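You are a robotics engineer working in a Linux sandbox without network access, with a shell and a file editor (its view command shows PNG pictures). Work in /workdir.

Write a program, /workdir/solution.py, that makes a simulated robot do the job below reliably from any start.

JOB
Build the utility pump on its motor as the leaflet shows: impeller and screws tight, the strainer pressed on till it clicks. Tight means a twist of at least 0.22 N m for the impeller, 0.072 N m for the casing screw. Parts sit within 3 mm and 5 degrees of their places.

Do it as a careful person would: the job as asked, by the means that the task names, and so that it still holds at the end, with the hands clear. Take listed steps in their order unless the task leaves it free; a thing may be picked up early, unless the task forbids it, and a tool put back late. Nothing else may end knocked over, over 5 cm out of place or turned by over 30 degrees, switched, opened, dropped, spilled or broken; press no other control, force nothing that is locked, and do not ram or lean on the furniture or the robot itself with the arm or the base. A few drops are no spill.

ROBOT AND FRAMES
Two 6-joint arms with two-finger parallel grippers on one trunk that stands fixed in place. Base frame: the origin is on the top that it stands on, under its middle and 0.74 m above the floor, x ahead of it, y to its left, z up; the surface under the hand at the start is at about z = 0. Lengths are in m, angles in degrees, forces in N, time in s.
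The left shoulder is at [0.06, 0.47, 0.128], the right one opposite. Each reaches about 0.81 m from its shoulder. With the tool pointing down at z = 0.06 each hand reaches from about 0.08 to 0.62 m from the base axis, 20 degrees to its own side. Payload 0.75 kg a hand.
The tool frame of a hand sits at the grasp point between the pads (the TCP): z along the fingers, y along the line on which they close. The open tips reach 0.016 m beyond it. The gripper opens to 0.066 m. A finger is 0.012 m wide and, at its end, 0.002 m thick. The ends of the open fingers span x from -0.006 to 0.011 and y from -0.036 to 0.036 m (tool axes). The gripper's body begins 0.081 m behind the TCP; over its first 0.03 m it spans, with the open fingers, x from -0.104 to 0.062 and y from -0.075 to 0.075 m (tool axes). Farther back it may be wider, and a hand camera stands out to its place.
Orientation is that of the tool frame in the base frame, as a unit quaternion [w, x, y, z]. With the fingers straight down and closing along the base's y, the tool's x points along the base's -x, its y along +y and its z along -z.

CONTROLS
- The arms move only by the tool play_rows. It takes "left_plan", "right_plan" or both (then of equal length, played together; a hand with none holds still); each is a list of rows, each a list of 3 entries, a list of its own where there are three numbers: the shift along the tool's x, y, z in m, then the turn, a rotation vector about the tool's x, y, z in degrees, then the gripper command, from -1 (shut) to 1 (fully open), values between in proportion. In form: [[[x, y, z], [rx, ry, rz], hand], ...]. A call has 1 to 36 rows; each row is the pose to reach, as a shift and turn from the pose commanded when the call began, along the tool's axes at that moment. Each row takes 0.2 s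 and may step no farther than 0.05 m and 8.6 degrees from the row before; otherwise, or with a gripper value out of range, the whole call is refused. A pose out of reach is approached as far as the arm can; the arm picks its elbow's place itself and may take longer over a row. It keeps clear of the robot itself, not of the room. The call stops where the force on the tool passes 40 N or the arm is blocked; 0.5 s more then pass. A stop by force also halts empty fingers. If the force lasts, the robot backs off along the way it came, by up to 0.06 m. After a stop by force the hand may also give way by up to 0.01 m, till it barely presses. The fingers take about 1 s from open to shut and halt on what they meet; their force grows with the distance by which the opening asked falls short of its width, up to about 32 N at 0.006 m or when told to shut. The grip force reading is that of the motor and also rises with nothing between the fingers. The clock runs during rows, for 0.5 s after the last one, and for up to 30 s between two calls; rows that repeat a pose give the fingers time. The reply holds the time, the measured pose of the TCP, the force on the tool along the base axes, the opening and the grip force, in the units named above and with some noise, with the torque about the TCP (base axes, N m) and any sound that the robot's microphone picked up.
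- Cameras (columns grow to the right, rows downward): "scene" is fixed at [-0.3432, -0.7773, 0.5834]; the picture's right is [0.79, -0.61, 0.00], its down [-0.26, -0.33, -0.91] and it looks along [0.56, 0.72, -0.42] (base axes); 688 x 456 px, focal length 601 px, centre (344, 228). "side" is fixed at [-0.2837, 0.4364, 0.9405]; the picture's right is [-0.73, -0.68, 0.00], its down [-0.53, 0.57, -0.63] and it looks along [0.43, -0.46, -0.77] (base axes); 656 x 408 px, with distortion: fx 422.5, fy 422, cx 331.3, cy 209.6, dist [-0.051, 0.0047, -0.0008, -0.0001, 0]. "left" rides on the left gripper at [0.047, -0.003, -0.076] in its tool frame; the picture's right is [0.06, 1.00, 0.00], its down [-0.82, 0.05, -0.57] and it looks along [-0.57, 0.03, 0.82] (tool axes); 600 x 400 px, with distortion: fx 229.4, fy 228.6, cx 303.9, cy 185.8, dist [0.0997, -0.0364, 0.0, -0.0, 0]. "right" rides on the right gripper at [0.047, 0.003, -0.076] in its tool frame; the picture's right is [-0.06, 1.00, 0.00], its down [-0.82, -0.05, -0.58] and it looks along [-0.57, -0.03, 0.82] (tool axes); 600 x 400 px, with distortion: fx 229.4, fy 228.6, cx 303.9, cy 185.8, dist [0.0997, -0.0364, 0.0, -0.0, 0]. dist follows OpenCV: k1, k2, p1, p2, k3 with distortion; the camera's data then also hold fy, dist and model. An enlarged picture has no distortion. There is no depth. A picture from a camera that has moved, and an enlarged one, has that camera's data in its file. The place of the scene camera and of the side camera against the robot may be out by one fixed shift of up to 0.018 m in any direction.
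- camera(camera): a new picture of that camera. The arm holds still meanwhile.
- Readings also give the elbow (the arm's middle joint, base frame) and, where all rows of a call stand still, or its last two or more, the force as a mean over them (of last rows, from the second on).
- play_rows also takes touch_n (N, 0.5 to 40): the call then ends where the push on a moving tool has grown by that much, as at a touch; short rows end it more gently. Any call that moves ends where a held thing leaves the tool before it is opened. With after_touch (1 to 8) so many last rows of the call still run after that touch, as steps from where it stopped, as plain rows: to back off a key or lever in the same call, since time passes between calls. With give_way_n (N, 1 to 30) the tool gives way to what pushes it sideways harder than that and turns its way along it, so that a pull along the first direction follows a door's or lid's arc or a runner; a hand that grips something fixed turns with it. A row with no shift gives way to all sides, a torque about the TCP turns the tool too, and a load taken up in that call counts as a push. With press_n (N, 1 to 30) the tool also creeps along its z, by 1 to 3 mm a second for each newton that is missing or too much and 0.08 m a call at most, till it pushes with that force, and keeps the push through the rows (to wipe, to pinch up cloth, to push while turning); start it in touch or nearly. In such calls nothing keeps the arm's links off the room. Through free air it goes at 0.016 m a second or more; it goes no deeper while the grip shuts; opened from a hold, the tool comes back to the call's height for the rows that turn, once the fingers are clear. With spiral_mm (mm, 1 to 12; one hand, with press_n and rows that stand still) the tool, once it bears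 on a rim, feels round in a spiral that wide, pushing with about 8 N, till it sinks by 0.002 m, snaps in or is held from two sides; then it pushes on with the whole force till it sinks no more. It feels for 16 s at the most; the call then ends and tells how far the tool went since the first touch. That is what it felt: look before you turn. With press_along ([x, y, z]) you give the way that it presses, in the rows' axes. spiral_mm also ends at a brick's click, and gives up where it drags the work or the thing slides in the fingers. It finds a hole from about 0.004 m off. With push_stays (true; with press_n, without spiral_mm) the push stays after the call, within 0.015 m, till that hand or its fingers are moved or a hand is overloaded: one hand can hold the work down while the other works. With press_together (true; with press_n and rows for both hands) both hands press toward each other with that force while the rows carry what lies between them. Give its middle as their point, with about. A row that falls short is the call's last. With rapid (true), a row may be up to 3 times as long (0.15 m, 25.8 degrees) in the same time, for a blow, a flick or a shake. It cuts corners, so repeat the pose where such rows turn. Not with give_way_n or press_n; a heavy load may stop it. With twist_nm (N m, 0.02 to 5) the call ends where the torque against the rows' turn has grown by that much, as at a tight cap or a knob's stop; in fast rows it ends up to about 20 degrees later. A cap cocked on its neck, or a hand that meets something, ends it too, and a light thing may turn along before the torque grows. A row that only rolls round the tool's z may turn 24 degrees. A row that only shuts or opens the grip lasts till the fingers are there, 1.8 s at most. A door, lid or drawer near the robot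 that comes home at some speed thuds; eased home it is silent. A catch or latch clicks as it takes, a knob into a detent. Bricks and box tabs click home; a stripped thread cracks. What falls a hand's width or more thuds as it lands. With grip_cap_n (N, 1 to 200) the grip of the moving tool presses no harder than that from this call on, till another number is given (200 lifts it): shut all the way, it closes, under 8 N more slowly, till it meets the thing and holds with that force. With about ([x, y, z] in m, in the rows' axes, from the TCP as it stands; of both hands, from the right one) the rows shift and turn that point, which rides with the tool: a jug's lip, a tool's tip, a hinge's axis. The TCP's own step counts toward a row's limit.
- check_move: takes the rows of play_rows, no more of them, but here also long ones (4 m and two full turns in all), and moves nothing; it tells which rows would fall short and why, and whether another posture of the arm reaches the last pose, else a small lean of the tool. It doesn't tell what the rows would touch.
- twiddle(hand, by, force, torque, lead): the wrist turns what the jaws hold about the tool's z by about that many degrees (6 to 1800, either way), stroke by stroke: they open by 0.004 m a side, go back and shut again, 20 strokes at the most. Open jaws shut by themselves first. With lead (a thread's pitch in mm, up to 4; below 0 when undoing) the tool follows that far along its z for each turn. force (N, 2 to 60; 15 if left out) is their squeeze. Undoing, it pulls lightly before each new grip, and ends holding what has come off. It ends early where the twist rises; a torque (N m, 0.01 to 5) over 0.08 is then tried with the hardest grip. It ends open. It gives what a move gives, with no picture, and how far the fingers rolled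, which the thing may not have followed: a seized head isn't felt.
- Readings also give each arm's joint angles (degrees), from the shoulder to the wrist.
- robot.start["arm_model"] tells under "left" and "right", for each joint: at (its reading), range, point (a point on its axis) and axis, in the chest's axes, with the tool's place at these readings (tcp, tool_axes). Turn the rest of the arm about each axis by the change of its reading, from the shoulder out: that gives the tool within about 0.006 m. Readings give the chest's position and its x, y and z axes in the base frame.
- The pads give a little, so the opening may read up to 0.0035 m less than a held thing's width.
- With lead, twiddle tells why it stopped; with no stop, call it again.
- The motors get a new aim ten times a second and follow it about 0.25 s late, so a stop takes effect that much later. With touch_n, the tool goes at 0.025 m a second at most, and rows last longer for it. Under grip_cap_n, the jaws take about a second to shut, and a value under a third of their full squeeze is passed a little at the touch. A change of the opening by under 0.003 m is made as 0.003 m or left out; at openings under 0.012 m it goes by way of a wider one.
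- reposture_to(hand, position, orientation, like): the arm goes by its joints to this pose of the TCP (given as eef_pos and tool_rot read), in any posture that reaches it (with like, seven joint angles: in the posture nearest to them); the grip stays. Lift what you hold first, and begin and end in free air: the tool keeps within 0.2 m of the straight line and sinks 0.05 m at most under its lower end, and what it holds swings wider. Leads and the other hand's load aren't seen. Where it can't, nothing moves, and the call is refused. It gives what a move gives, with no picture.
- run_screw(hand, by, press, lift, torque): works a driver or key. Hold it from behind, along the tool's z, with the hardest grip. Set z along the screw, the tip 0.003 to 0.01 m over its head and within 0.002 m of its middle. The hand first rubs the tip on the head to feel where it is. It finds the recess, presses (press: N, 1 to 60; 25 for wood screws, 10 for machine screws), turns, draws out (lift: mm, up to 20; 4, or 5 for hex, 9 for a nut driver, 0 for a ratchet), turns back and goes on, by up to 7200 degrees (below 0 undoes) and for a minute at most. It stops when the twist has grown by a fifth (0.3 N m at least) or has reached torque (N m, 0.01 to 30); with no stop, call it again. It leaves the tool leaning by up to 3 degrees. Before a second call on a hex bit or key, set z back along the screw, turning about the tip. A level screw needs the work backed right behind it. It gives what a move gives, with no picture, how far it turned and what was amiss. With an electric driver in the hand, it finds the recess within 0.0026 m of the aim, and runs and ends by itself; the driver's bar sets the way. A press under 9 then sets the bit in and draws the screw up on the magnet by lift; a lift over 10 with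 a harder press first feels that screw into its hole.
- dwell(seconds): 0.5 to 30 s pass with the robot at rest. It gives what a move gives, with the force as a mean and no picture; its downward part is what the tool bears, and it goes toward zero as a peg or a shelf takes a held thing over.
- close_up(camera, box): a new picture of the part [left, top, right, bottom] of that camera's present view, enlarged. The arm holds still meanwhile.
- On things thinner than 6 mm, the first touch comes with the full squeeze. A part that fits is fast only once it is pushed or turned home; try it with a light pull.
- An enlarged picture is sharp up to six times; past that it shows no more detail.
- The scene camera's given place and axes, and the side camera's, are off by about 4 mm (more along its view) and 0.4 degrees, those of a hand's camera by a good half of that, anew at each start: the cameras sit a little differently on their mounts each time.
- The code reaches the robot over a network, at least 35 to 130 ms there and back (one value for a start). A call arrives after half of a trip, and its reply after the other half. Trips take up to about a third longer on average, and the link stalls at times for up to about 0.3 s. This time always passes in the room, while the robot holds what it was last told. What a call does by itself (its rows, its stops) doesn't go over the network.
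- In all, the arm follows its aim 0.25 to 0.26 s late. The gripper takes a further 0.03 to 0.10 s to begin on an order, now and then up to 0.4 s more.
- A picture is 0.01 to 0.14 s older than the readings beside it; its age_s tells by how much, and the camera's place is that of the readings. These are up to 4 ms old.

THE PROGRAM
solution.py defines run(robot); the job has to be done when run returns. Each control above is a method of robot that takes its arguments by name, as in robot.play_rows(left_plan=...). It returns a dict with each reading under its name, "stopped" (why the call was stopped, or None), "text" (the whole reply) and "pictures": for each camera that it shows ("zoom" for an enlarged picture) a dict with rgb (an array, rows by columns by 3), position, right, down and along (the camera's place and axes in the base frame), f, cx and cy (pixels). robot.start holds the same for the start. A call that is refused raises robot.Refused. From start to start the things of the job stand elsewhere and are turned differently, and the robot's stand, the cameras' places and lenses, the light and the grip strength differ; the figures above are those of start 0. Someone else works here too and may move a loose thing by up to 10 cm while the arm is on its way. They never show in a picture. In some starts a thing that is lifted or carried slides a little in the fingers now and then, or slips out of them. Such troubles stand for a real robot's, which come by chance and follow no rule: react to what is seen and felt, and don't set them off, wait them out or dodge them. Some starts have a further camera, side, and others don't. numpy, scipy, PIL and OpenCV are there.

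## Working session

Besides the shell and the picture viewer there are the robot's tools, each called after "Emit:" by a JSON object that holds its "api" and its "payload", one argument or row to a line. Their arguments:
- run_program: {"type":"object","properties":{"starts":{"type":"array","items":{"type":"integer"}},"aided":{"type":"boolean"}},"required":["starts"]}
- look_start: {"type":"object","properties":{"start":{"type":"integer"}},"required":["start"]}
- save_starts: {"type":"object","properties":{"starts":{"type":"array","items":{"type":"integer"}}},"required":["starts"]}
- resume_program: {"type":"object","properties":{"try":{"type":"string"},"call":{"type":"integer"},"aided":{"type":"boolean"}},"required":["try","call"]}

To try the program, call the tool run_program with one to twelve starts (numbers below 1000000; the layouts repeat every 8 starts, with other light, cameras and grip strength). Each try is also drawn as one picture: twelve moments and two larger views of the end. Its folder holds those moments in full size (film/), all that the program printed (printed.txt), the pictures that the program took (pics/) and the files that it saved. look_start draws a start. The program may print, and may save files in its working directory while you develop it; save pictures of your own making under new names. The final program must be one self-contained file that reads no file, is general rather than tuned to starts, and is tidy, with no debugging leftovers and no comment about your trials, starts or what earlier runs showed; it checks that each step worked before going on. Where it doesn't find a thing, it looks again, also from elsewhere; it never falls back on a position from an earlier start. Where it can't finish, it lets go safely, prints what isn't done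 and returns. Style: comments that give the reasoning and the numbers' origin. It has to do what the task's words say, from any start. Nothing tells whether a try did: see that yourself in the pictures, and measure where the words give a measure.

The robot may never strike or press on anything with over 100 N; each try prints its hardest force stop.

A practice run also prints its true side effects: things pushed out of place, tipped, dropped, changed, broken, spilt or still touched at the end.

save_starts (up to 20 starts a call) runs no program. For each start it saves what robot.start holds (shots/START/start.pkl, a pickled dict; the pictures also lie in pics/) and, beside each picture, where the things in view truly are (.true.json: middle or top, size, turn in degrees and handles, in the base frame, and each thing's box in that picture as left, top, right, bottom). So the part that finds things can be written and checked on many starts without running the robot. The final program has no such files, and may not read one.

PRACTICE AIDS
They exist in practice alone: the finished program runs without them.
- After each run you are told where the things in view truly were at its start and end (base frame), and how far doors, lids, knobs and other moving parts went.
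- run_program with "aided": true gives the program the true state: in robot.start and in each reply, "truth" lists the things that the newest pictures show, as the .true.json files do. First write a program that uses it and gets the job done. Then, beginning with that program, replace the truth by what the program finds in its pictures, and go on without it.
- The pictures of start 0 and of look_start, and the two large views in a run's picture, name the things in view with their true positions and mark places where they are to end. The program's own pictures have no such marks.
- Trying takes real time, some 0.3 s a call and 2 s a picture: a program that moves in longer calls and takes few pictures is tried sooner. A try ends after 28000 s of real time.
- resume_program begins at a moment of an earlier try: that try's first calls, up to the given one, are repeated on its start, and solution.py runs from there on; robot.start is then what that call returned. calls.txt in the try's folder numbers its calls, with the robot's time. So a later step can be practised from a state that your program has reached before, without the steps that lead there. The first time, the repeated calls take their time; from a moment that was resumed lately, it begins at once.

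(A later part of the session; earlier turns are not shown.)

```bash
cd /workdir; cat src/c_arm.py
```

```text
from b_vision import *  # BUILD-DROP


class Trouble(Exception):
    """A step has not worked, in a way that the caller may be able to put right."""


# ---------------------------------------------------------------------------------------
# Kinematics and calibration
# ---------------------------------------------------------------------------------------

LIVE = [0, 1, 3, 4, 5, 6]  # an arm lists seven joints, but the third has no range
OPENING = 66 * MM
FRICTION = np.radians([0.5, 1.1, 0.55, 0.3, 0.7, 0.6])  # how far a joint's aim moves before it turns back
RUN_UP = np.radians([0.9, 1.3, 0.9, 0.7, 1.1, 1.0])  # a little over each joint's friction band
GIVE = np.radians([0.75, 0.185, 0.185, 1.5, 1.5, 1.5])  # per N m, from pushing on the motor
TIPS = 16 * MM  # how far the finger tips reach beyond the TCP


def hand_pose(position, heading, lean=0.0):
    """Fingers down, leaning forward toward `heading`, which is the way the camera looks."""
    down = np.diag([-1.0, 1.0, -1.0]) @ spin([0, -np.radians(lean), 0])
    return pose(turn_z(heading)[:3, :3] @ down, position)


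class Chain:
    """An arm's kinematics, from the robot's own model. Joint angles are in radians."""

    def __init__(self, start, name):
        model = start["arm_model"][name]
        chest = pose(np.array(start["chest axes"]).T, start["chest position"])
        self.rest = np.radians(model["at"])[LIVE]
        self.limits = np.radians(model["range"])[LIVE]
        self.points = carry(chest, np.array(model["point"])[LIVE])
        self.axes = unit(np.array(model["axis"])[LIVE] @ chest[:3, :3].T)
        axes = Rotation.from_matrix(np.array(model["tool_axes"]).T).as_matrix()
        self.tool = chest @ pose(axes, model["tcp"])
        self.shoulder = self.points[1]

    def walk(self, joints):
        """The tool's pose, and how each joint moves it along and about its own axes."""
        frame, points, axes = np.eye(4), [], []
        for point, axis, angle in zip(self.points, self.axes, joints - self.rest):
            points.append(carry(frame, point))
            axes.append(frame[:3, :3] @ axis)
            turn = spin(axis * angle)
            frame = frame @ pose(turn, point - turn @ point)
        frame = frame @ self.tool
        sweeps = np.cross(axes, frame[:3, 3] - np.array(points))
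        return frame, np.vstack([(sweeps @ frame[:3, :3]).T, (axes @ frame[:3, :3]).T])

    def forward(self, joints):
        return self.walk(joints)[0]

    def solve(self, goal, joints=None):
        """Joint angles for a pose, near the given ones or else elbow up; None if too far."""
        if joints is None:
            swung = bearing(goal[:3, 3] - self.shoulder) - bearing(self.tool[:3, 3] - self.shoulder)
            joints = self.rest + np.radians([wrap(swung) * self.axes[0, 2], 0, 0, 0, 0, 0])
            frame, moves = self.walk(joints)
            joints[5] += np.radians(bearing(goal[:3, 0] @ frame[:3, :3])) * moves[5, 5]
            joints[5] = wrap(joints[5], 2 * np.pi)
        for _ in range(20):
            frame, moves = self.walk(joints)
            miss = gap(frame, goal)
            if np.abs(miss).max() < 1e-6:
                return joints
            step = np.linalg.solve(moves.T @ moves + 1e-6 * np.eye(6), moves.T @ miss)
            joints = joints + step * min(1, 0.4 / np.abs(step).max())
        return None

    def room(self, joints):
        """Degrees left to the nearest joint limit. The elbow is straight at 11 degrees,
        where the arm loses a direction, so 28 counts as its limit."""
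        if joints is None:
            return -180.0
        left = np.degrees(np.r_[joints - self.limits[:, 0], self.limits[:, 1] - joints])
        return float(min(left.min(), np.degrees(joints[2]) - 28))


class Calibration:
    """A Kalman filter for what the readings leave out.

    Each arm has 18 errors: its base (6), its joints' zeros (6) and its camera's mount (6).
    The last four values are the motor's place and turn. The motor is fixed and upright, so
    every picture of it is a measurement, and both arms come to share one frame.
    """

    def __init__(self):
        # The spreads are those that the robot's description gives for these errors.
        arm = np.r_[[4 * MM] * 3, np.radians([0.5] * 3), np.radians([1, 1.5, 1.5, 3, 3, 4]),
                    2 * MM, 2 * MM, 4 * MM, np.radians([0.3] * 3)]
        self.values = np.zeros(40)
        self.doubt = np.diag(np.r_[arm, arm, 1.0, 1.0, 1e-6, 1.0] ** 2)

    def motor(self, values=None):
        x, y, z, turn = (self.values if values is None else values)[36:]
        return pose(spin(UP * turn), (x, y, z))

    def place_motor(self, place):
        self.values[36:] = *place[:3, 3], np.radians(bearing(place[:3, 0]))
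        self.doubt[36:], self.doubt[:, 36:] = 0, 0
        self.doubt[36:, 36:] = np.diag([0.02, 0.02, 1e-6, 0.1]) ** 2

    def loosen(self, first, degrees):
        """Lets an arm's joint zeros drift, as they do with posture and load."""
        joints = np.arange(first + 6, first + 12)
        self.doubt[joints, joints] += np.radians(degrees) ** 2

    def update(self, predict, seen, first, floor):
        """Takes in a fit that `predict(values)` should have foreseen, unless it is so far
        off that it must be a false one. `floor` is the error that no fit gets below."""
        noise = np.linalg.inv(seen.weight) + np.diag(floor ** 2)
        values = self.values
        for _ in range(3):
            foreseen = predict(values)
            slopes = np.zeros((6, 40))
            for index in (*range(first, first + 18), 36, 37, 39):
                slopes[:, index] = gap(foreseen, predict(values + 1e-5 * np.eye(40)[index])) / 1e-5
            surprise = gap(foreseen, seen.place) + slopes @ (values - self.values)
            scatter = np.linalg.inv(slopes @ self.doubt @ slopes.T + noise)
            gain = self.doubt @ slopes.T @ scatter
            values = self.values + gain @ surprise
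        log("calibration", first, "surprise %.1f" % (surprise @ scatter @ surprise), surprise[:3] / MM, np.degrees(surprise[3:]))  # BUILD-DROP
        if surprise @ scatter @ surprise > 60:
            return False
        self.values, self.doubt = values, self.doubt - gain @ slopes @ self.doubt
        return True


# ---------------------------------------------------------------------------------------
# An arm with its hand and camera
# ---------------------------------------------------------------------------------------

def finger_shape(opening):
    """The edges of both fingers near their tips, as triangulated from the hand cameras."""
    edges = np.array([[(8.8, 0, 16), (-0.8, -0.15, 15.7)],
                      [(-1.6, 0, 14.7), (-19.6, 5.0, -33.6)],
                      [(8.7, 1.9, 15), (13.5, 14.05, -10.6)]]) + (0, opening / MM / 2, 0)
    return Shape(lines=np.r_[edges, edges * (1, -1, 1)])


# What a finger hides from its own camera (mm, y from the pad), drawn a little too large.
FINGER_COVER = np.array([(9, 0, 16), (-1, 0, 16), (-27, 7, -55), (-60, 20, -90), (-60, 200, -90),
                         (15.5, 200, -20), (15.5, 18.5, -20), (9, 2, 16)])


class Arm:
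    """Poses given to an arm are true ones; it turns them into what its readings would be."""

    def __init__(self, robot, name, calibration):
        self.robot, self.name, self.calibration = robot, name, calibration
        self.first = 0 if name == "left" else 18
        self.chain = Chain(robot.start, name)
        self.lens = robot.start["pictures"][name]
        self.given_mount = inverse(self.chain.tool) @ Picture(self.lens).frame
        self.grip = 1.0
        self.note(robot.start)
        # The robot doesn't tell where it aims, so that is kept here, in joint angles, along
        # with how far the aim has to lead a joint against its sag and friction.
        self.aim = self.joints.copy()
        self.lead = np.zeros(6)

    # ----- where it is

    def note(self, reply):
        self.reply = reply
        w, x, y, z = reply[self.name + "_tool_rot"]
        read = pose(Rotation.from_quat([x, y, z, w]).as_matrix(), reply[self.name + "_eef_pos"])
        listed = np.radians(reply[self.name + "_joint angles"])[LIVE]
        solved = self.chain.solve(read, listed)  # finer than the listed 0.1 degrees
        self.joints = listed if solved is None else solved
        self.opening = reply[self.name + "_grip_width"]
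        self.force = np.array(reply.get(self.name + "_mean force", reply[self.name + "_ft_force"]))
        self.torque = np.array(reply[self.name + "_torque"])

    def errors(self, values=None):
        own = (self.calibration.values if values is None else values)[self.first:self.first + 18]
        base = nudge(shift(*self.chain.shoulder), own[:6]) @ shift(*-self.chain.shoulder)
        return base, own[6:12], nudge(self.given_mount, own[12:])

    def tool_at(self, joints, values=None):
        base, zeros, _ = self.errors(values)
        return base @ self.chain.forward(joints + zeros)

    def camera_at(self, joints, values=None):
        return self.tool_at(joints, values) @ self.errors(values)[2]

    @property
    def tool(self):
        return self.tool_at(self.joints)

    @property
    def mount(self):
        return self.errors()[2]

    def joints_for(self, goal, near=None):
        base, zeros, _ = self.errors()
        solved = self.chain.solve(inverse(base) @ goal, None if near is None else near + zeros)
        return None if solved is None else solved - zeros

    def room(self, goal):
        return self.chain.room(self.joints_for(goal))

    def within_reach(self, goal):
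        """A waypoint, drawn in toward the shoulder as far as the arm needs."""
        inward = unit((self.chain.shoulder - goal[:3, 3]) * (1, 1, 0))
        for drawn in np.arange(0, 0.2, 0.02):
            if self.room(shift(*inward * drawn) @ goal) > 1:
                return shift(*inward * drawn) @ goal
        return goal

    # ----- moving

    def rows(self, aims, grip):
        start = self.chain.forward(self.aim)
        steps = [gap(start, self.chain.forward(aim)) for aim in aims]
        return [[step[:3].tolist(), np.degrees(step[3:]).tolist(), grip] for step in steps]

    def play(self, aims, grip=None, **options):
        """Runs through a list of aims, with more rows put in wherever a step is too long."""
        self.grip = self.grip if grip is None else float(np.clip(grip, -1, 1))
        path, last = [], self.aim
        for aim in aims:
            step = gap(self.chain.forward(last), self.chain.forward(aim))
            most = 23.5 if np.allclose(aim[:5], last[:5]) else 7.8  # a pure roll may be faster
            count = int(max(np.linalg.norm(step[:3]) / 0.042, np.degrees(np.linalg.norm(step[3:])) / most)) + 1
            path += [last + (aim - last) * (i + 1) / count for i in range(count)]
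            last = aim
        for first in range(0, len(path), 36):
            piece = path[first:first + 36]
            self.note(self.robot.play_rows(**{self.name + "_plan": self.rows(piece, self.grip)}, **options))
            self.aim = piece[-1]
            keep_move(self, piece)  # BUILD-DROP
            if self.reply["stopped"] or np.abs(self.aim - self.joints).max() > np.radians(8):
                log("STOPPED", self.reply["stopped"], np.degrees(self.aim - self.joints), remarks(self.reply))  # BUILD-DROP
                # After a stop, or a pose that it could not reach, the robot aims where it is.
                self.aim = self.joints.copy()
                return False
        return True

    def would_reach(self, path):
        """Asks the robot whether it would meet itself, or its mast, along a path."""
        picked = path[::-1][::len(path) // 36 + 1][::-1]
        try:
            reply = self.robot.check_move(**{self.name + "_plan": self.rows([q + self.lead for q in picked], self.grip)})
        except self.robot.Refused:
            return False
        return "fall short" not in reply["text"]

    def line(self, goal, start=None):
        """Joint angles along the straight way to a pose, or None if that leaves the reach."""
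        start = self.aim - self.lead if start is None else start
        end = self.joints_for(goal)
        if self.chain.room(end) < 0:
            return None
        origin, path = self.tool_at(start)[:3, 3], []
        count = int(max(np.linalg.norm(goal[:3, 3] - origin) / 0.036,
                        np.degrees(np.linalg.norm(gap(self.tool_at(start), goal)[3:])) / 7)) + 1
        for share in np.arange(1, count + 1) / count:
            between = start + (end - start) * share
            here = pose(self.tool_at(between)[:3, :3], origin + (goal[:3, 3] - origin) * share)
            path.append(self.joints_for(here, between))
            if self.chain.room(path[-1]) < min(-4, self.chain.room(start) - 2):
                return None
        return path

    def go(self, *goals, grip=None):
        """Goes straight from pose to pose, to within some millimetres."""
        path = [self.aim - self.lead]
        for goal in goals:
            leg = self.line(goal, path[-1])
            if leg is None:
                raise Trouble(f"the {self.name} arm can't reach {goal[:3, 3].round(2)}")
            if np.abs(leg[-1] - path[-1]).max() > 1e-3 or len(path) == 1:
                path += leg
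        if not self.play([joints + self.lead for joints in path[1:] + path[-1:]], grip):
            raise Trouble(f"the {self.name} arm was stopped on its way")

    def sinking(self, joints):
        """The joints' change that lowers the tool by one metre, to first order."""
        frame, moves = self.chain.walk(joints + self.errors()[1])
        return np.linalg.solve(moves, np.r_[-frame[2, :3], 0, 0, 0])

    def land(self, goal, point=(0, 0, 0), within=0.5 * MM, tries=6):
        """Brings a point of the hand over its place in `goal` despite the joints' friction.

        Friction holds each joint up to 0.6 degrees short of its aim, but alike each time
        if it comes from the same side. So the hand comes in from above, the way it will go
        on, and does so again with the aim moved by what it missed. Gives the sideways miss.
        """
        joints = self.joints_for(goal)
        if self.chain.room(joints) < 0:
            raise Trouble(f"the {self.name} arm can't reach {goal[:3, 3].round(2)}")
        run_up = self.sinking(joints) * 12 * MM
        run_up = np.where(run_up < np.radians(-0.1), -1, 1) * np.maximum(np.abs(run_up), RUN_UP)
        # The robot re-solves its joints only for a change of about 1 mm; a roll forces it to.
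        roll = np.radians([0, 0, 0, 0, 0, 3])
        for attempt in range(tries):
            aim = joints + self.lead
            if not self.play([aim - run_up * a - roll * b for a, b in
                              ((1, 1), (1, 1), (0.35, 0.75), (0.17, 0.5), (0.06, 0.25), (0, 0))]):
                raise Trouble(f"the {self.name} arm was stopped on its way")
            miss = carry(self.tool, point) - carry(goal, point)
            turn = np.degrees(np.linalg.norm(gap(goal, self.tool)[3:]))
            log("  land", miss / MM, "%.2f" % turn, np.degrees(self.lead))  # BUILD-DROP
            if np.hypot(*miss[:2]) < within * (1 + 0.15 * attempt) and abs(miss[2]) < 1.5 * MM and turn < 0.7:
                break
            self.lead = self.lead + (joints - self.joints) * (1.0 if np.linalg.norm(miss) > 1.5 * MM else 0.6)
        return np.hypot(*miss[:2])

    def sink(self, depth, pace=2.5 * MM, **options):
        """Moves the aim straight down (or up) from where it is."""
        count = int(abs(depth) / pace) + 1
        aims = [self.aim]
        for _ in range(count):
            aims.append(aims[-1] + self.sinking(aims[-1] - self.lead) * depth / count)
        return self.play(aims[1:], **options)

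    def sink_to(self, height, point=(0, 0, 0), within=0.6 * MM, **options):
        """Lowers a point of the hand to a height, in free air. The last bit is read first."""
        for short in (1.2 * MM, 0, 0):
            left = carry(self.tool, point)[2] - height
            if left > within + short:
                self.sink(left - short, 5 * MM, **options)

    def rise(self, height, pace=12 * MM):
        """Goes straight up after coming down. Each joint that turns back has its friction
        to take up first; left to itself, the hand would swerve by some 5 mm."""
        aims = [self.aim - FRICTION * np.clip(self.sinking(self.joints) * 0.01 / np.radians(0.25), -1, 1)]
        count = int(height / pace) + 1
        for _ in range(count):
            aims.append(aims[-1] - self.sinking(self.joints + aims[-1] - aims[0]) * height / count)
        return self.play(aims)

    def strain(self, joints, force):
        """How far the aim has to lead the joints for the finger tips to push down so hard."""
        frame, moves = self.chain.walk(joints + self.errors()[1])
        down = -frame[2, :3] * force
        return GIVE * (moves.T @ np.r_[down, np.cross((0, 0, TIPS), down)])

    def anchor(self):
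        """Sets the robot's aim to a known one, after it has moved that by itself. In free air."""
        self.aim = self.joints.copy()
        place = self.chain.forward(self.aim)
        x, y, z, w = Rotation.from_matrix(place[:3, :3]).as_quat()
        self.note(self.robot.reposture_to(hand=self.name, position=place[:3, 3].tolist(), orientation=[w, x, y, z],
                                          like=list(self.reply[self.name + "_joint angles"])))
        self.lead = np.zeros(6)

    def open_to(self, opening, **options):
        self.play([self.aim] * 2, 2 * opening / OPENING - 1, **options)

    # ----- looking

    def view(self, target, distance, heading, lean=0.0, tilt=12.0):
        """The hand's pose from which the camera sees a point past the finger tips. It is
        `tilt` degrees from the camera's axis toward the tool's; the tips are at 8."""
        result = hand_pose((0, 0, 0), heading, lean)
        sight = result[:3, :3] @ self.mount[:3, :3] @ spin([np.radians(tilt), 0, 0])[:, 2]
        result[:3, 3] = target - sight * distance - result[:3, :3] @ self.mount[:3, 3]
        return result

    def snap(self, target=None, size=None):
        """An enlarged picture that takes in `size` metres round a point, or the whole view."""
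        height, width = np.shape(self.lens["rgb"])[:2]
        box = [0, 0, width, height]
        if target is not None:
            here = carry(inverse(self.camera_at(self.joints)), target)
            flat = here[:2] / max(here[2], 0.02)
            k1, k2 = self.lens.get("dist", (0, 0))[:2]
            bent = flat * (1 + k1 * min(flat @ flat, 2) + k2 * min(flat @ flat, 2) ** 2)
            half = np.array([1.5, 1]) * np.clip(self.lens["f"] * size / 2 / max(here[2], 0.02), height / 12, height / 2)
            middle = np.clip((self.lens["cx"], self.lens["cy"]) + self.lens["f"] * bent, half, (width, height) - half)
            box = np.rint(np.r_[middle - half, middle + half]).astype(int).tolist()
        picture = Picture(self.robot.close_up(camera=self.name, box=box)["pictures"]["zoom"])
        picture.joints = self.joints
        picture.frame = self.camera_at(picture.joints)
        self.mask_fingers(picture)
        keep_picture(self, picture)  # BUILD-DROP
        return picture

    def mask_fingers(self, picture):
        picture.masked[:] = 0
        for side in (1, -1):
            corners = (FINGER_COVER * MM + (0, self.opening / 2, 0)) * (1, side, 1)
            pixels = picture.pixel(carry(inverse(self.mount), corners))
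            cv2.fillPoly(picture.masked, [np.rint(pixels).astype(np.int32)], 1)
        margin = 2 * int(2 + picture.f / 200) + 1
        picture.masked = cv2.dilate(picture.masked, np.ones((margin, margin), np.uint8))
```

```bash
cd /workdir; cat src/d_parts.py src/e_find.py src/f_cell.py src/g_hands.py
```

```text
from c_arm import *  # BUILD-DROP


# ---------------------------------------------------------------------------------------
# The parts, in mm. Their sizes were measured by fitting these shapes to close pictures
# taken from several sides. Each frame has its origin in the middle of the part's foot.
# ---------------------------------------------------------------------------------------

def round_shape(circles, tubes=(), sides=()):
    """A shape about one axis, from (z, radius), (inner, outer, bottom, top) and (radius, bottom, top)."""
    return Shape(tubes=[(0, 0, *row) for row in tubes], circles=[(0, 0, *row) for row in circles],
                 sides=[(0, 0, *row) for row in sides])


def block_shape(length, width, top):
    corners = [(length / 2 * a, width / 2 * b) for a, b in ((1, 1), (-1, 1), (-1, -1), (1, -1))]
    rims = [((*corners[i - 1], z), (*corners[i], z)) for i in range(4) for z in (0, top)]
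    return Shape(boxes=[(-length / 2, length / 2, -width / 2, width / 2, 0, top)],
                 lines=rims + [((*corner, 0), (*corner, top)) for corner in corners])


# The motor's origin is on top of its flange, with x toward the back ear. The ears aren't
# evenly spaced, so the casing fits in one way only.
FLANGE_HEIGHT = 100 * MM
EARS = [polar(60, degrees)[:2] for degrees in (0, 125, -125)]
SHAFT_TOP = 27.5 * MM
MOTOR_EARS = Shape(tubes=[(*ear, 0, 7.1, -14, 0) for ear in EARS] + [(0, 0, 0, 54.5, -14.2, 0)],
                   circles=[(*ear, z, r) for ear in EARS for z, r in ((-0.1, 7.1), (-0.6, 2.7))],
                   sides=[(*ear, 7.1, -14, 0) for ear in EARS])
MOTOR = MOTOR_EARS + round_shape(
    [(0, 54.45), (-14.2, 54.45), (8.95, 39.35), (8.95, 41.4), (27.5, 3), (1.9, 15.35), (1.9, 12.05)],
    [(39.35, 43.5, 0, 6), (39.35, 41.4, 0, 8.95), (0, 4, 0, 27.5), (12.05, 15.35, 0, 1.9)],
    [(4, 1, 20), (54.45, -14.2, 0)])


class Part:
    """A loose part. `outline` is what shows from straight above, at height `top`. `face`
    is a ring (radius, z) on the part whose colour, against the bench's, `tint` must accept."""

    def __init__(self, name, shape, radius, top, outline, face, tint, rests=0.0, turns=(0,), bulk=None, height=None):
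        self.name, self.shape, self.outline, self.tint, self.turns = name, shape, outline, tint, turns
        self.radius, self.top, self.rests = radius * MM, top * MM, rests * MM
        self.bulk, self.height = (bulk or radius) * MM, (height or top) * MM
        self.face = np.array([polar(face[0], degrees, face[1]) for degrees in range(0, 360, 10)]) * MM
        self.around = np.array([polar(radius * 1.2 + 12, degrees, -rests) for degrees in range(0, 360, 10)]) * MM

    def contrast(self, picture, place):
        """How much brighter, redder and yellower than the bench it is, in log units."""
        own, bench = picture.colour(place, self.face), picture.colour(place, self.around)
        if own is None or bench is None:
            return None
        red, green, blue = own - bench
        return green, red - green, green - blue

    def looks_right(self, picture, place):
        contrast = self.contrast(picture, place)
        return contrast is not None and self.tint(*contrast)


def rings(*radii):
    return round_shape([(0, radius) for radius in radii])


def vanes(z):
    """The top edges of the impeller's eight vanes, from their bearings at six radii."""
    radii = (10.2, 13.25, 16.3, 19.35, 22.4, 26.5)
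    edges = ((12.2, 19.6, 27.7, 36.2, 44.9, 56.7), (-6.8, 5.0, 15.9, 26.3, 36.5, 49.9))
    return Shape(lines=[[polar(radii[i], edge[i] + turn, z) for i in (piece, piece + 1)]
                        for turn in range(0, 360, 45) for edge in edges for piece in range(5)])


SEAT = Part("seal seat", round_shape([(10, 10.83), (10, 5.33), (9.2, 4.5), (0.3, 11)],
                                     [(4.5, 11, 0, 9.2), (5.33, 10.83, 0, 10)], [(11, 1, 9)]),
            11, 10, rings(11, 5), (8, 10), lambda bright, red, yellow: bright > 0.1 and abs(red) < 0.2)
SEAL = Part("shaft seal", round_shape([(11, 9.39), (11, 5.22), (10.2, 4.38), (0.3, 9.5)],
                                      [(4.38, 9.5, 0, 10.2), (5.22, 9.39, 0, 11)], [(9.5, 1, 10)]),
            9.5, 11, rings(9.5), (7.3, 11), lambda bright, red, yellow: bright < -0.3 and abs(red) < 0.25)
IMPELLER = Part("impeller", vanes(10.85) + round_shape([(0, 28), (1.75, 28), (11.25, 7.5), (11.25, 4.3)],
                                                       [(0, 28, 0, 1.75), (4.3, 7.5, 0, 11.7), (22, 23, 0, 8)]),
                28, 10.85, vanes(0), (17, 6), lambda bright, red, yellow: yellow > 0.05 and red < 0.25,
                turns=range(0, 45, 5), height=12)
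GASKET = Part("gasket", round_shape([(z, r) for z in (0, 3.6) for r in (43.4, 49)], [(43.4, 49, 0, 3.6)]),
              49, 3, rings(43.4, 49), (46.2, 3), lambda bright, red, yellow: red > 0.3, rests=14)
# The two rails that the gasket lies on, in the gasket's frame.
RAILS = Shape(lines=[((-54.6, y, 0), (54.6, y, 0)) for y in (-29.7, -22, 22, 29.7)])
CASING_EARS = Shape(tubes=[(*ear, 0, 7.4, 0, 35.2) for ear in EARS] + [(0, 0, 0, 50, 0, 35.6)],
                    circles=[(*ear, z, r) for ear in EARS for z, r in ((35.2, 7.4), (35.2, 2.84), (0, 7.4))],
                    sides=[(*ear, 7.4, 0, 35.2) for ear in EARS])
OUTLET = Shape(tubes=[(*polar(r, -55)[:2], 0, 14, 6, 33) for r in (52, 62, 72)])
CASING = Part("casing", CASING_EARS + OUTLET + round_shape(
    [(35.3, 50), (0, 50), (49.5, 13.9), (49.5, 18.8), (35.7, 18.8)], [(13.9, 18.8, 35.6, 49.5)],
    [(50, 0, 35.6), (18.8, 35.6, 49.5)]),
    50, 35.6, rings(50), (35, 35.6), lambda bright, red, yellow: bright < -0.3 and abs(red) < 0.25,
    bulk=80, height=50)
STRAINER = Part("strainer", round_shape([(0, 26), (24, 25.1), (22.5, 26), (7, 26)],
                                        [(0, 26, 0, 22.5), (0, 25.1, 0, 24)], [(26, 0, 22.5)]),
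                26, 24, rings(25.5), (15, 24), lambda bright, red, yellow: abs(red) < 0.15 and abs(yellow) < 0.15)
# A screw's origin is under its head. The head's wall is 2.8 mm high, the shank 45 mm long.
SHANK = 45 * MM
SCREW = Part("screw", round_shape([(0, 4.5), (2.8, 4.5), (4.1, 3.6), (4.1, 2.88), (-44.7, 2.53)],
                                  [(0, 2.53, -45, 0), (0, 4.5, 0, 2.8), (0, 3.6, 2.8, 4.1)], [(2.53, -44, 0), (4.5, 0, 2.8)]),
             4.5, 4.1, rings(4.5), (3.2, 4.1), lambda *_: True)
# The top of one of the casing's ears, with the chamfer that leads into its hole.
EAR_TOP = round_shape([(0, 7.5), (0, 3.8), (-0.9, 2.88)], [(3.8, 7.5, -35, 0), (2.88, 7.5, -35, -0.9)], [(7.5, -30, 0)])
HOLDER_HOLES = [shift(x * MM, 0, 4 * MM + SHANK) for x in (-40, 0, 40)]
HOLDER = Part("screw holder", block_shape(125, 40, 24) + Shape(circles=[(x, 0, 24, 3) for x in (-40, 0, 40)]),
              62, 24, block_shape(125, 40, 0.01), (14, 24), lambda bright, red, yellow: abs(red) < 0.2,
              turns=range(0, 180, 5))


def rounded_square(z, half):
    """A section of the driver's handle, which is a superellipse of power 2.8."""
    turns = np.radians(np.arange(0, 361, 15))
    radii = half * (np.abs(np.cos(turns)) ** 2.8 + np.abs(np.sin(turns)) ** 2.8) ** (-1 / 2.8)
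    points = np.c_[radii * np.cos(turns), radii * np.sin(turns), z + 0 * turns]
    return Shape(lines=np.stack([points[:-1], points[1:]], 1))


# The driver's origin is its tip. Its handle shows where the colours meet and at its collar.
DRIVER = Part("driver", rounded_square(88.7, 16.8) + rounded_square(56.7, 12.9) + rounded_square(47.4, 13.5)
              + round_shape([], [(0, 15.8, 67, 88.7), (0, 13, 88.7, 96), (0, 11.8, 44, 67), (0, 3, 6, 44)], [(3, 8, 42)]),
              17, 90, rounded_square(0, 17), (8, 96), lambda bright, red, yellow: yellow > 0.45,
              rests=5, turns=range(0, 90, 10), bulk=17, height=99)
STAND = Part("driver's stand", block_shape(60, 60, 36) + round_shape([(36, 3.74)]), 42, 36, block_shape(60, 60, 0.01),
             (24, 36), lambda bright, red, yellow: abs(red) < 0.2, turns=range(0, 90, 5))
MOTOR_TOP = Part("motor", MOTOR, 54.5, 4, rings(54.5, 40.4), (28, 0), lambda *_: True, rests=100)
from d_parts import *  # BUILD-DROP


# ---------------------------------------------------------------------------------------
# Finding things on the bench
# ---------------------------------------------------------------------------------------

BENCH_LOW, BENCH_HIGH = (-0.22, -0.62), (0.56, 0.62)  # a little more than the arms reach


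def candidates(overhead, part, keep=3):
    """Where a picture, turned to look straight down, has the part's outline and colour."""
    eye, height = overhead.frame[:3, 3], part.rests + part.top
    guesses = [inverse(overhead.frame) @ shift(*eye[:2], height) @ turn_z(turn) for turn in part.turns]
    found = []
    for value, guess, ray in slide_search(overhead, part.outline, guesses, np.inf, keep=12):
        place = pose(guess[:3, :3], ray * (eye[2] - height)) @ shift(z=-part.top)
        if value > 0.12 and part.looks_right(overhead, place):
            place = overhead.frame @ place
            if all(np.linalg.norm(place[:3, 3] - other[:3, 3]) > part.radius for _, other in found):
                found.append((value, place))
    return found[:keep]
from e_find import *  # BUILD-DROP


# ---------------------------------------------------------------------------------------
# The work place: what is where, and how to get about in it
# ---------------------------------------------------------------------------------------

def hand_points(opening):
    """Points on the hand's hull in the tool's frame. The body is the box that the robot's
    description gives; the fingers are (z, least x, most x, y beyond the pad)."""
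    points = [(x, side * (opening / MM / 2 + y), z) for side in (1, -1)
              for z, low, high, out in ((16, -1, 9, 2), (-10, -11, 14, 14), (-30, -19, 17, 38), (-55, -25, 20, 42))
              for x in (low, high) for y in (0, out)]
    points += [(x, y, z) for x in (-104, -62, -20, 20, 62) for y in (-75, -38, 0, 38, 75) for z in (-81, -130)]
    return np.array(points) * MM


class Cell:
    def __init__(self, robot):
        self.robot = robot
        self.calibration = Calibration()
        self.arms = [Arm(robot, name, self.calibration) for name in ("left", "right")]
        self.homes = {arm.name: arm.tool for arm in self.arms}
        self.places = {}  # part: its pose on the bench, as last seen
        self.built = []  # (shape, its pose in the motor's frame)
        self.loads = {}  # arm's name: (part, its pose in the tool's frame)
        self.built_top = SHAFT_TOP

    @property
    def motor(self):
        return self.calibration.motor()

    # ----- getting about

    def obstacles(self, without=()):
        """What stands on the bench, as upright cylinders (x, y, radius, top)."""
        rows = []
        if MOTOR_TOP in self.places and MOTOR_TOP not in without:
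            # The motor with what is built on it, the jig's blocks, and its plate.
            rows += [(*self.motor[:2, 3], radius, top) for radius, top in
                     ((0.07, FLANGE_HEIGHT + self.built_top), (0.09, 0.055), (0.125, 0.014))]
        for part, place in self.places.items():
            if part is HOLDER and part not in without:
                rows += [(*(place @ hole)[:2, 3], 0.028, 0.056) for hole in HOLDER_HOLES]
            elif part not in (MOTOR_TOP, *without):
                rows.append((*place[:2, 3], part.bulk, part.rests + part.height))
        return np.reshape(rows, (-1, 4))

    def clearance(self, arm, poses, opening=None, without=()):
        """The least distance from the hand and its load to anything on the bench."""
        points = hand_points(arm.opening if opening is None else opening)
        if arm.name in self.loads:
            part, held = self.loads[arm.name]
            points = np.r_[points, carry(held, [polar(part.bulk, degrees) for degrees in range(0, 360, 30)])]
        points = np.concatenate([carry(place, points) for place in poses])
        rows = self.obstacles(without)
        beside = np.linalg.norm(points[:, None, :2] - rows[:, :2], axis=2) - rows[:, 2]
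        return float(np.min(np.maximum(beside, points[:, 2:] - rows[:, 3]), initial=1.0))

    def route(self, arm, goal, without=()):
        """The lowest way to a pose, straight or up, across and down, that keeps 15 mm from
        everything (or as much as its ends do) and on which the robot doesn't meet itself."""
        start = arm.tool
        ends = [min(self.clearance(arm, [end], without=without) - 2 * MM, 15 * MM) for end in (start, goal)]

        def lifted(end, height):
            return arm.within_reach(shift(z=max(0, height - end[2, 3])) @ end)

        ways = [([goal], [max(ends)])]
        for height in np.arange(min(start[2, 3], goal[2, 3]) + 0.02, 0.33, 0.025):
            ways.append(([lifted(start, height), lifted(goal, height), goal], [ends[0], 15 * MM, ends[1]]))
        # The mast stands at the origin, so a detour ahead of it may be the only way.
        for ahead in (0.16, 0.24):
            corner = arm.within_reach(pose(goal[:3, :3], (ahead, (start[1, 3] + goal[1, 3]) / 2, 0.24)))
            ways.append(([lifted(start, 0.24), corner, lifted(goal, 0.24), goal],
                         [ends[0], 15 * MM, 15 * MM, ends[1]]))
        asked = 0
        for corners, needs in ways:
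            path = [arm.joints]
            for corner, needed in zip(corners, needs):
                leg = arm.line(corner, path[-1])
                if leg is None or (len(leg) > 1 and self.clearance(
                        arm, [arm.tool_at(joints) for joints in leg], without=without) < needed):
                    break
                path += leg
            else:
                # Low ways that differ by a little would all meet the robot alike.
                asked += 1
                if (asked == 1 or asked % 3 == 0 or len(corners) > 3) and arm.would_reach(path[1:]):
                    return corners
        return None

    def travel(self, arm, goals, grip=None, without=()):
        """Goes to the first of several poses that can be reached, and tells which it was."""
        for index, goal in enumerate(goals):
            if arm.room(goal) < 2 or self.clearance(arm, [goal], without=without) < 5 * MM:
                continue
            way = self.route(arm, goal, without)
            if way:
                arm.go(*way, grip=grip)
                return index
        raise Trouble(f"the {arm.name} arm finds no clear way")

    def outward(self, arm, point):
        """The heading from an arm's shoulder to a point, at which its wrist isn't rolled."""
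        return bearing(point - arm.chain.shoulder)

    # ----- calibrating

    def read_fingers(self, arm):
        """Measures how the camera sits on the hand from where the finger tips show."""
        picture = arm.snap(carry(arm.tool, (0, 0, 5 * MM)), 0.065)
        picture.masked[:] = 0
        shape = finger_shape(arm.opening)
        seen = spot(picture, shape, inverse(arm.mount), 8 * MM, (4 * MM,) * 3 + (0.3,) * 3,
                    scales=np.arange(0.9, 1.11, 0.02), level=False)
        show(picture, [(shape, seen.place)], "fingers %.2f" % seen.score)  # BUILD-DROP
        floor = np.r_[[0.3 * MM] * 3, np.radians([1.0] * 3)]
        return seen.score > 0.55 and self.calibration.update(
            lambda values: inverse(arm.errors(values)[2]), seen, arm.first, floor)

    def screens(self, arm, picture):
        """What may hide the motor in a picture: the parts on it, and the hand's load."""
        hiders = [(shape, self.motor @ place) for shape, place in self.built]
        if arm.name in self.loads:
            part, held = self.loads[arm.name]
            hiders.append((part.shape, arm.tool_at(picture.joints) @ held))
        return [(shape, inverse(picture.frame) @ place) for shape, place in hiders]

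    def read_motor(self, arm, reach=8 * MM, drift=0.05, picture=None):
        """Takes a picture of the motor and corrects the calibration by it."""
        picture = picture or arm.snap(self.motor[:3, 3], 0.125)
        screens = self.screens(arm, picture)
        rough = reach > 10 * MM
        seen = spot(picture, MOTOR, inverse(picture.frame) @ self.motor, reach,
                    (0.02,) * 3 + (5, 5, 8) if rough else (0.004,) * 3 + (1, 1, 1.5),
                    (-8, -4, 0, 4, 8) if rough else (0,),
                    np.arange(0.92, 1.09, 0.02) if rough else (0.99, 1, 1.01), screens, level=False)
        show(picture, [(MOTOR, seen.place, screens)], "motor %.2f %d" % (seen.score, seen.count))  # BUILD-DROP
        if seen.score < 0.4 or seen.count < 100:
            return False
        self.calibration.loosen(arm.first, drift)
        good = self.calibration.update(
            lambda values: inverse(arm.camera_at(picture.joints, values)) @ self.calibration.motor(values),
            seen, arm.first, np.r_[[0.15 * MM] * 3, np.radians([0.35, 0.35, 0.15])])
        picture.frame = arm.camera_at(picture.joints)
        return good

    def motor_turn(self, picture, place):
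        """Turns a fit of the motor's rings until its ears lie on edges."""
        field = cv2.GaussianBlur(picture.edge_field(1.2), (0, 0), 1.5)
        sums = []
        for turn in range(0, 360, 2):
            _, pixels, normals, _ = picture.outline(MOTOR_EARS, place @ turn_z(turn), 3)
            columns, rows = np.rint(pixels).astype(int).T
            doubled = np.c_[normals[:, 0] ** 2 - normals[:, 1] ** 2, 2 * normals.prod(1)]
            sums.append(np.sum(field[rows, columns] * doubled) / (len(pixels) + 20))
        return place @ turn_z(2 * np.argmax(sums))

    def find_motor(self, arm):
        """Looks along the middle of the bench until the motor shows with all its ears."""
        rings_only = round_shape([(0, 54.45), (8.95, 39.35), (8.95, 41.4), (1.9, 15.35), (1.9, 12.05)])
        for x, y in ((0.16, 0.05), (0.24, 0.1), (0.14, -0.06), (0.14, 0.18), (0.28, -0.04)):
            target = np.array([x, y, FLANGE_HEIGHT])
            heading = self.outward(arm, target)
            self.travel(arm, [arm.view(target, 0.29, heading, 0, 18)])
            for _, rough in candidates(arm.snap().overhead(1 * MM, BENCH_LOW, BENCH_HIGH), MOTOR_TOP, 2):
                if np.linalg.norm(rough[:3, 3] - target) > 0.2:
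                    continue
                self.travel(arm, [arm.view(rough[:3, 3], far, heading, 0, 20) for far in (0.29, 0.27)])
                picture = arm.snap(rough[:3, 3], 0.17)
                wide = (0.02,) * 3 + (5, 5, 0.1)
                seen = spot(picture, rings_only, inverse(picture.frame) @ rough, 0.04, wide,
                            scales=np.arange(0.92, 1.09, 0.02), level=False)
                seen = fit(picture, MOTOR, self.motor_turn(picture, seen.place), wide[:5] + (3,))
                show(picture, [(MOTOR, seen.place)], "find motor %.2f" % seen.score)  # BUILD-DROP
                if seen.score > 0.45:
                    self.calibration.place_motor(picture.frame @ seen.place)
                    self.calibration.values[38] = FLANGE_HEIGHT
                    self.places[MOTOR_TOP] = self.motor
                    if self.read_motor(arm, 0.03, picture=picture):
                        return
        raise Trouble("the motor is nowhere to be seen")

    def calibrate(self, arm):
        """Views the motor from postures unlike enough to tell the joints' errors apart."""
        good = 0
        for distance, turn, lean in ((0.26, 0, 0), (0.24, -60, 0), (0.2, -30, 20), (0.24, 0, 30), (0.2, 30, 20),
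                                     (0.24, 60, 0), (0.18, 0, 5), (0.24, 30, 0), (0.24, -30, 0), (0.28, 0, 15)):
            middle = self.motor[:3, 3]
            heading = self.outward(arm, middle) + turn
            try:
                self.travel(arm, [arm.view(middle, distance, heading, lean + more, 17) for more in (0, 10, 20)])
            except Trouble:
                continue
            good += self.read_motor(arm, 0.03 if good < 3 else 0.012)
            if good == 7:
                break
        log(arm.name, "errors", self.calibration.values[arm.first:arm.first + 18] * np.r_[[1e3] * 3, [57.3] * 9, [1e3] * 3, [57.3] * 3], "motor", self.calibration.values[36:] * [1e3, 1e3, 1e3, 57.3])  # BUILD-DROP
        if good < 4:
            raise Trouble(f"the {arm.name} hand's camera can't make out the motor")
from f_cell import *  # BUILD-DROP


# ---------------------------------------------------------------------------------------
# Taking and placing
# ---------------------------------------------------------------------------------------

PAD = np.array([3.5, 0, 12]) * MM  # the middle of the pads' last 8 mm, in the tool's frame
TIP_CORNERS = np.array([(8.8, 0, 16), (-0.8, 0, 15.7)]) * MM
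HEADINGS = sorted(range(-135, 136, 15), key=abs)


def grip_pose(point, heading, lean, pad=PAD):
    """The hand with its pads on the upright line through a point, and its tips at its height."""
    result = hand_pose((0, 0, 0), heading, lean)
    result[:3, 3] = point - np.r_[carry(result, pad)[:2], carry(result, TIP_CORNERS)[:, 2].min()]
    return result


def upright(place):
    return shift(*place[:3, 3]) @ turn_z(bearing(place[:3, 0]))


class Hands(Cell):
    def locate(self, arm, shape, guess, size, reach=10 * MM, spread=(0.005, 0.005, 0.003, 0.5, 0.5, 0.1),
               turns=(0,), screens=(), picture=None, middle=0.0):
        """Fits a shape near its guessed pose in a close picture; the fit's place is in the world."""
        picture = picture or arm.snap(carry(guess, (0, 0, middle)), size)
        screens = [(hider, inverse(picture.frame) @ place) for hider, place in screens]
        seen = spot(picture, shape, inverse(picture.frame) @ guess, reach, spread, turns, (0.98, 1, 1.02), screens)
        show(picture, [(shape, seen.place, screens)], "%.2f %d" % (seen.score, seen.count))  # BUILD-DROP
        seen.place, seen.picture = picture.frame @ seen.place, picture
        log("  locate %.2f %d" % (seen.score, seen.count), gap(guess, seen.place)[:3] / MM, np.degrees(gap(guess, seen.place)[3:]))  # BUILD-DROP
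        return seen
```

```bash
cd /workdir; cat dev/exp.py dev/sess.py dev/kept.py dev/ss.py dev/dbg.py; python3 dev/ss.py 034 437 470 4 0.6
```

```text
import sys; sys.path[:0]=['/workdir/src','/workdir/dev']
from g_hands import *
from sess import *
NAMES={SEAT:'seal seat',SEAL:'shaft seal',IMPELLER:'impeller',GASKET:'casing gasket',CASING:'volute casing',STRAINER:'inlet strainer',DRIVER:'stubby screwdriver'}
HELD=(0.002,0.001,0.002,2,2,.1)
def tr(robot,part): 
    return [(np.round(p*1000),y,t) for p,y,t in truth(robot,NAMES[part] if part in NAMES else part)]
def take(c,a,part,tips=0.003,pad=PAD,lean=0,off=lambda place,h:np.zeros(3),headings=HEADINGS,width=None,cap=200,shut=0):
    robot=c.robot
    for rep in range(3):
        place=c.places[part]; P=place[:3,3]; out=c.outward(a,P)
        a.grip=min(1,2*((2*part.radius if width is None else width)+0.024)/OPENING-1)
        gs=[grip_pose(P+UP*tips+off(place,out+h),out+h,lean,pad) for h in headings]
        k=c.travel(a,[shift(z=0.04)@g for g in gs],without=(part,)); h=out+headings[k]
        size=2.4*part.radius+0.025
        turns=[t-bearing(place[:3,0]) for t in part.turns] if len(part.turns)>1 else (0,)
        seen=c.locate(a,part.shape,place,size,0.02,(0.005,0.005,0.003,.5,.5,4),turns); P=seen.place[:3,3]; log(P*1000)
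        if seen.score>0.3: break
        robot.camera(camera='side'); P,yaw,_=truth(robot,NAMES[part])[0]; c.places[part]=shift(P[0]-0.008,P[1],part.rests)@turn_z(yaw+90)
    g=grip_pose(P+UP*tips+off(seen.place,h),h,lean,pad)
    a.land(shift(z=part.height-tips+0.004)@g,within=0.001)
    seen=c.locate(a,part.shape,upright(seen.place),size-0.01,spread=(0.005,0.005,0.003,.5,.5,2)); P=seen.place[:3,3]; log(P*1000)
    g=grip_pose(P+UP*tips+off(seen.place,h),h,lean,pad)
    a.sink_to(g[2,3]); log('at grasp',gap(g,a.tool)[:3]*1000,a.force)
    a.open_to(shut,grip_cap_n=cap); log('shut',a.opening,a.reply[a.name+'_gripper_force'],gap(g,a.tool)[:3]*1000,a.force)
    held=inverse(a.tool)@upright(seen.place); held[1,3]=(inverse(g)@seen.place)[1,3]
    a.rise(0.03)
    seen=c.locate(a,part.shape,a.tool@held,size-0.012,0.004,HELD[:5]+(3,)); held=inverse(a.tool)@seen.place; log('held',held[:3,3]*1000,held[:3,2])
    c.loads[a.name]=(part,held); del c.places[part]
    return held
def rel(c,a,held):
    T=inverse(c.motor)@a.tool@held; return np.r_[T[:3,3]*1000,np.degrees(T[:2,2]),bearing(T[:3,0])]
def over(c,a,held,z,heading,lean=0):
    T=hand_pose((0,0,0),heading,lean); T[:3,:3]=swing((T@held)[:3,2],UP)@T[:3,:3]
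    T[:3,3]=c.motor[:3,3]+UP*z-carry(T,held[:3,3]); return T
def see_on_motor(c,a,part,z,size=0.08):
    seen=c.locate(a,part.shape,c.motor@shift(z=z),size,0.006,(0.003,0.003,0.005,4,4,4),part.turns)
    T=inverse(c.motor)@seen.place; log('on motor',T[:3,3]*1000,np.degrees(T[:2,2]),'%.1f'%bearing(T[:3,0]),tr(c.robot,part)); return seen
def roll(a,to,pace=23,grip=None,**kw):
    d=np.radians(to)-a.aim[5]; n=int(abs(np.degrees(d))/pace)+1; e=np.eye(6)[5]
    return a.play([a.aim+e*d*(i+1)/n for i in range(n)],grip,**kw)
def twist(a): return float(-a.torque@a.tool[:3,2])
def over2(c,a,held,z,heading,lean=0,yaw=None):
    T=over(c,a,held,z,heading,lean)
    if yaw is not None:
        P=T@held; T=c.motor@shift(z=z)@turn_z(yaw)@inverse(held)
    return T
def push_down(c,a,axis,floor,most=30,point=np.array([0,0,TIPS]),step=5,least=10):
    """axis: hand pose at which `point` is at height floor"""
    force=0; last=99
    def lean_on(force,ahead,seconds=0.6):
        z=max(carry(a.tool,point)[2]-ahead,floor); q=a.joints_for(shift(z=z-floor)@axis); goal=q+a.lead+a.strain(q,force); n=round(seconds/0.2)
        a.play([a.aim+(goal-a.aim)*min(1,(i+1)/n) for i in range(n+2)]); log('push',force,(carry(a.tool,point)-carry(axis,point))*1000,a.force,a.torque)
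    for i in range(20):
        lean_on(force,0.006); z=carry(a.tool,point)[2]
        if last-z<0.0025:
            if z<floor+0.001 and force>=least or force>=most: break
            force+=step
        last=z
    lean_on(-3,0)
def see_screw(c,a,guess,picture=None,screens=(),tilts=range(-12,13,3),size=0.04):
    p=picture or a.snap(carry(guess,(0,0,-0.018)),size); m=p.masked.copy(); p.masked[:]=0
    sc=[(h,inverse(p.frame)@pl) for h,pl in screens]; best=Fit(inverse(p.frame)@guess,0,0); y=a.tool[:3,1]
    for t in tilts:
        g=inverse(p.frame)@pose(spin(y*np.radians(t))@guess[:3,:3],guess[:3,3])
        f=spot(p,SCREW.shape,g,0.004,(0.0015,0.0015,0.0015,2,2,.1),screens=sc,level=False)
        if f.score>best.score: best=f
    best=fit(p,SCREW.shape,best.place,(0.002,0.002,0.002,3,3,.1),(3,2,1.5,1.5),sc)
    show(p,[(SCREW.shape,best.place,sc)],'screw %.2f %d'%(best.score,best.count)); p.masked=m
    best.place=p.frame@best.place; best.picture=p; h=inverse(a.tool)@best.place
    log('  screw %.2f'%best.score,'head',h[:3,3]*1000,'tip',carry(h,(0,0,-SHANK))*1000,np.degrees(h[:2,2])); return best
def pick_screw(c,a,k,lean=0):
    H=c.places[HOLDER]; sc=[(HOLDER.shape,H)]; s=H@HOLDER_HOLES[k]; out=c.outward(a,s[:3,3]); a.grip=2*0.024/OPENING-1
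    hs=[out+h for h in HEADINGS]; D=0.004
    j=c.travel(a,[shift(z=0.025)@grip_pose(s[:3,3]-UP*D,h,lean) for h in hs],without=(HOLDER,)); h=hs[j]
    s=c.locate(a,SCREW.shape,s,0.05,0.008,(0.002,0.002,0.001,2,2,.1),screens=sc,middle=-0.01).place
    g=grip_pose(s[:3,3]-UP*D,h,lean); a.land(shift(z=0.013)@g,PAD,0.0006)
    s=c.locate(a,SCREW.shape,s,0.04,0.004,(0.001,0.001,0.001,2,2,.1),screens=sc,middle=-0.01).place
    g=grip_pose(s[:3,3]-UP*D,h,lean); a.sink_to(g[2,3]); log('at grasp',gap(g,a.tool)[:3]*1000,a.force)
    a.open_to(0,grip_cap_n=200); log('shut',a.opening,a.reply[a.name+'_gripper_force'],gap(g,a.tool)[:3]*1000,a.force)
    held=inverse(a.tool)@see_screw(c,a,s,screens=sc,tilts=(0,)).place; g=a.tool
    a.rise(0.012,0.004); log('lifted',(a.tool-g)[:3,3]@g[:3,:3]*1000,a.force)
    a.sink(-0.02,0.004); log('lifted',(a.tool-g)[:3,3]@g[:3,:3]*1000,a.force)
    held=inverse(a.tool)@see_screw(c,a,a.tool@held).place
    c.loads[a.name]=(SCREW,held@shift(z=-SHANK)); a.sink(-0.02,0.01); return held
def insert_screw(c,a,held,E,h,lean=0):
    def tip(): return carry(held,(0,0,-SHANK))
    def above(z):
        T=hand_pose((0,0,0),h,lean); T[:3,:3]=swing((T@held)[:3,2],UP)@T[:3,:3]; T[:3,3]=E+UP*z-carry(T,tip()); return T
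    c.travel(a,[above(0.03)])
    for z in (0.016,0.006,0.006,0.006):
        a.land(above(z),tip(),0.0005 if z<0.01 else 0.0015)
        p=a.snap(E+UP*0.022,0.045)
        held=inverse(a.tool)@see_screw(c,a,a.tool@held,p,tilts=(0,)).place
        e=c.locate(a,EAR_TOP,shift(*E),0,0.004,(0.002,0.002,0.0001,.3,.3,.1),screens=[(SCREW.shape,a.tool@held)],picture=p); E=e.place[:3,3]
        miss=carry(a.tool,tip())-E; log('tip-hole',miss*1000)
        if z<0.01 and np.hypot(*miss[:2])<0.0006: break
    for d in (0.012,0.012):
        a.sink(d); log('sunk',(carry(a.tool,tip())-E)*1000,a.force)
        s=see_screw(c,a,a.tool@held,screens=[(EAR_TOP,shift(*E))],tilts=(-4,0,4)); held=inverse(a.tool)@s.place; log('in',(carry(a.tool,tip())-E)*1000)
    a.open_to(0.02); del c.loads[a.name]; a.rise(0.012)
    s=c.locate(a,SCREW.shape,shift(*E+UP*0.006),0.04,0.008,(0.001,0.001,0.004,1,1,.1),screens=[(EAR_TOP,shift(*E))]); log('rests',(s.place[:3,3]-E)*1000)
    return E
def ear_screw(c,a,E,z,size=0.03):
    p=a.snap(E+UP*0.004,size)
    s=c.locate(a,SCREW.shape,shift(*E+UP*z),0,0.003,(0.0015,0.0015,0.002,.3,.3,.1),screens=[(EAR_TOP,shift(*E))],picture=p)
    return s
def at_roll(a,P,degs):
    T=hand_pose(P,bearing(P-a.chain.shoulder)); q=a.joints_for(T); q[5]=np.radians(degs); T2=a.tool_at(q)
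    return hand_pose(P,bearing(-T2[:3,0]))
def correct(a,want,point,to,gain=1.0,grip=None):
    """move the aim by what `point` misses `want` (as it will be at roll `to`), rolling to `to`"""
    q=a.joints.copy(); q[5]=np.radians(to); e=want-carry(a.tool_at(q),point)
    frame,moves=a.chain.walk(q+a.errors()[1]); dq=np.linalg.solve(moves,np.r_[e@frame[:3,:3]*gain,0,0,0]); dq[5]=0
    return e,dq
import sys; sys.path[:0]=['/workdir/src','/workdir/dev']
import pickle,os,glob,importlib,copyreg
from a_log import *
import d_parts
def _part(n): return getattr(d_parts,n)
def _red(p): return _part,([k for k,v in vars(d_parts).items() if v is p][0],)
copyreg.pickle(d_parts.Part,_red)
def save(c,tag,**extra):
    r=c.robot; c.robot=None
    for a in c.arms: a.robot=None
    pickle.dump((c,STATE['n'],extra),open('ck_%s.pkl'%tag,'wb')); log('CHECKPOINT',tag,'call',STATE['n']); print('checkpoint',tag,'call',STATE['n'])
    c.robot=r
    for a in c.arms: a.robot=r
def restore(robot,run,tag,cls=None):
    c,n,extra=pickle.load(open(glob.glob('/workdir/runs/%s*/ck_%s.pkl'%(run,tag))[0],'rb')); STATE['n']=n
    if cls: c.__class__=cls
    c.robot=robot
    for a in c.arms: a.robot=robot
    c.extra=extra
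    return c
def truth(robot,name):
    import numpy as np
    return [(np.array(t['centre']),t['yaw'],t['tilt']) for t in robot.truth if t['name']==name]
from dbg import *
from f_cell import *
def load(path):
    d=pickle.load(open(path,'rb')); rgb=cv2.imdecode(d['png'],1); F=d['frame']
    p=Picture(dict(rgb=rgb,f=d['f'],cx=d['centre'][0]+.5,cy=d['centre'][1]+.5,position=F[:3,3],right=F[:3,0],down=F[:3,1],along=F[:3,2]))
    p.masked=np.unpackbits(d['masked'])[:rgb.shape[0]*rgb.shape[1]].reshape(rgb.shape[:2]); p.joints=d['joints']; p.d=d; p.number=int(path[-8:-4]); return p
def kp(run,n): return load(glob.glob('/workdir/runs/%s*/kept/%04d.pkl'%(run,n))[0])
class FakeRobot:
    def __init__(s,n): s.start=pickle.load(open('/workdir/shots/%d/start.pkl'%n,'rb'))
import sys,glob,cv2; sys.path[:0]=['/workdir/dev']
from sheet import sheet
# ss.py run first last [cols] [scale]
run=glob.glob('/workdir/runs/%s*'%sys.argv[1])[0]; a,b=int(sys.argv[2]),int(sys.argv[3])
fs=[f for f in sorted(glob.glob(run+'/seen/*.jpg')) if a<=int(f.split('/')[-1][:4])<=b]
cols=int(sys.argv[4]) if len(sys.argv)>4 else 3; sc=float(sys.argv[5]) if len(sys.argv)>5 else 1
print(len(fs)); sheet([cv2.imread(f)[...,::-1] for f in fs[:24]],'/workdir/v/a.png',cols,sc)
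import sys; sys.path[:0]=['/workdir/src','/workdir/dev']
import numpy as np, cv2, pickle, json, glob, time
from sheet import sheet
np.set_printoptions(precision=2,suppress=True,linewidth=200)
def draw(pic,items,scale=1,gamma=0.7,flip=False):
    im=(255*(pic.rgb/255.)**gamma).astype(np.uint8)
    im[pic.masked>0]=im[pic.masked>0]//2+np.array([0,0,60],np.uint8)
    if scale!=1: im=cv2.resize(im,None,fx=scale,fy=scale,interpolation=cv2.INTER_CUBIC)
    im=np.ascontiguousarray(im)
    for it in items:
        shape,place=it[:2]; screens=it[2] if len(it)>2 else ()
        pts,px,n,num=pic.outline(shape,place,5,screens)
        if not len(px): continue
        off,cl=pic.across(px,n,2,1.0)
        for p,o,c in zip(px,off,cl):
            col=(0,255,0) if abs(o)<1 and c>0.4 else (255,0,0)
            u,v=np.rint((p+0.5)*scale-0.5).astype(int)
            im[max(v-(scale>1),0):v+1,max(u-(scale>1),0):u+1]=col
            if scale==1: im[v:v+2,u:u+2]=col
    return im[::-1,::-1] if flip else im
def load_pic(path):
    d=json.load(open(path.replace('.png','.json'))); d['rgb']=cv2.imread(path)[...,::-1].copy(); return d
10
```

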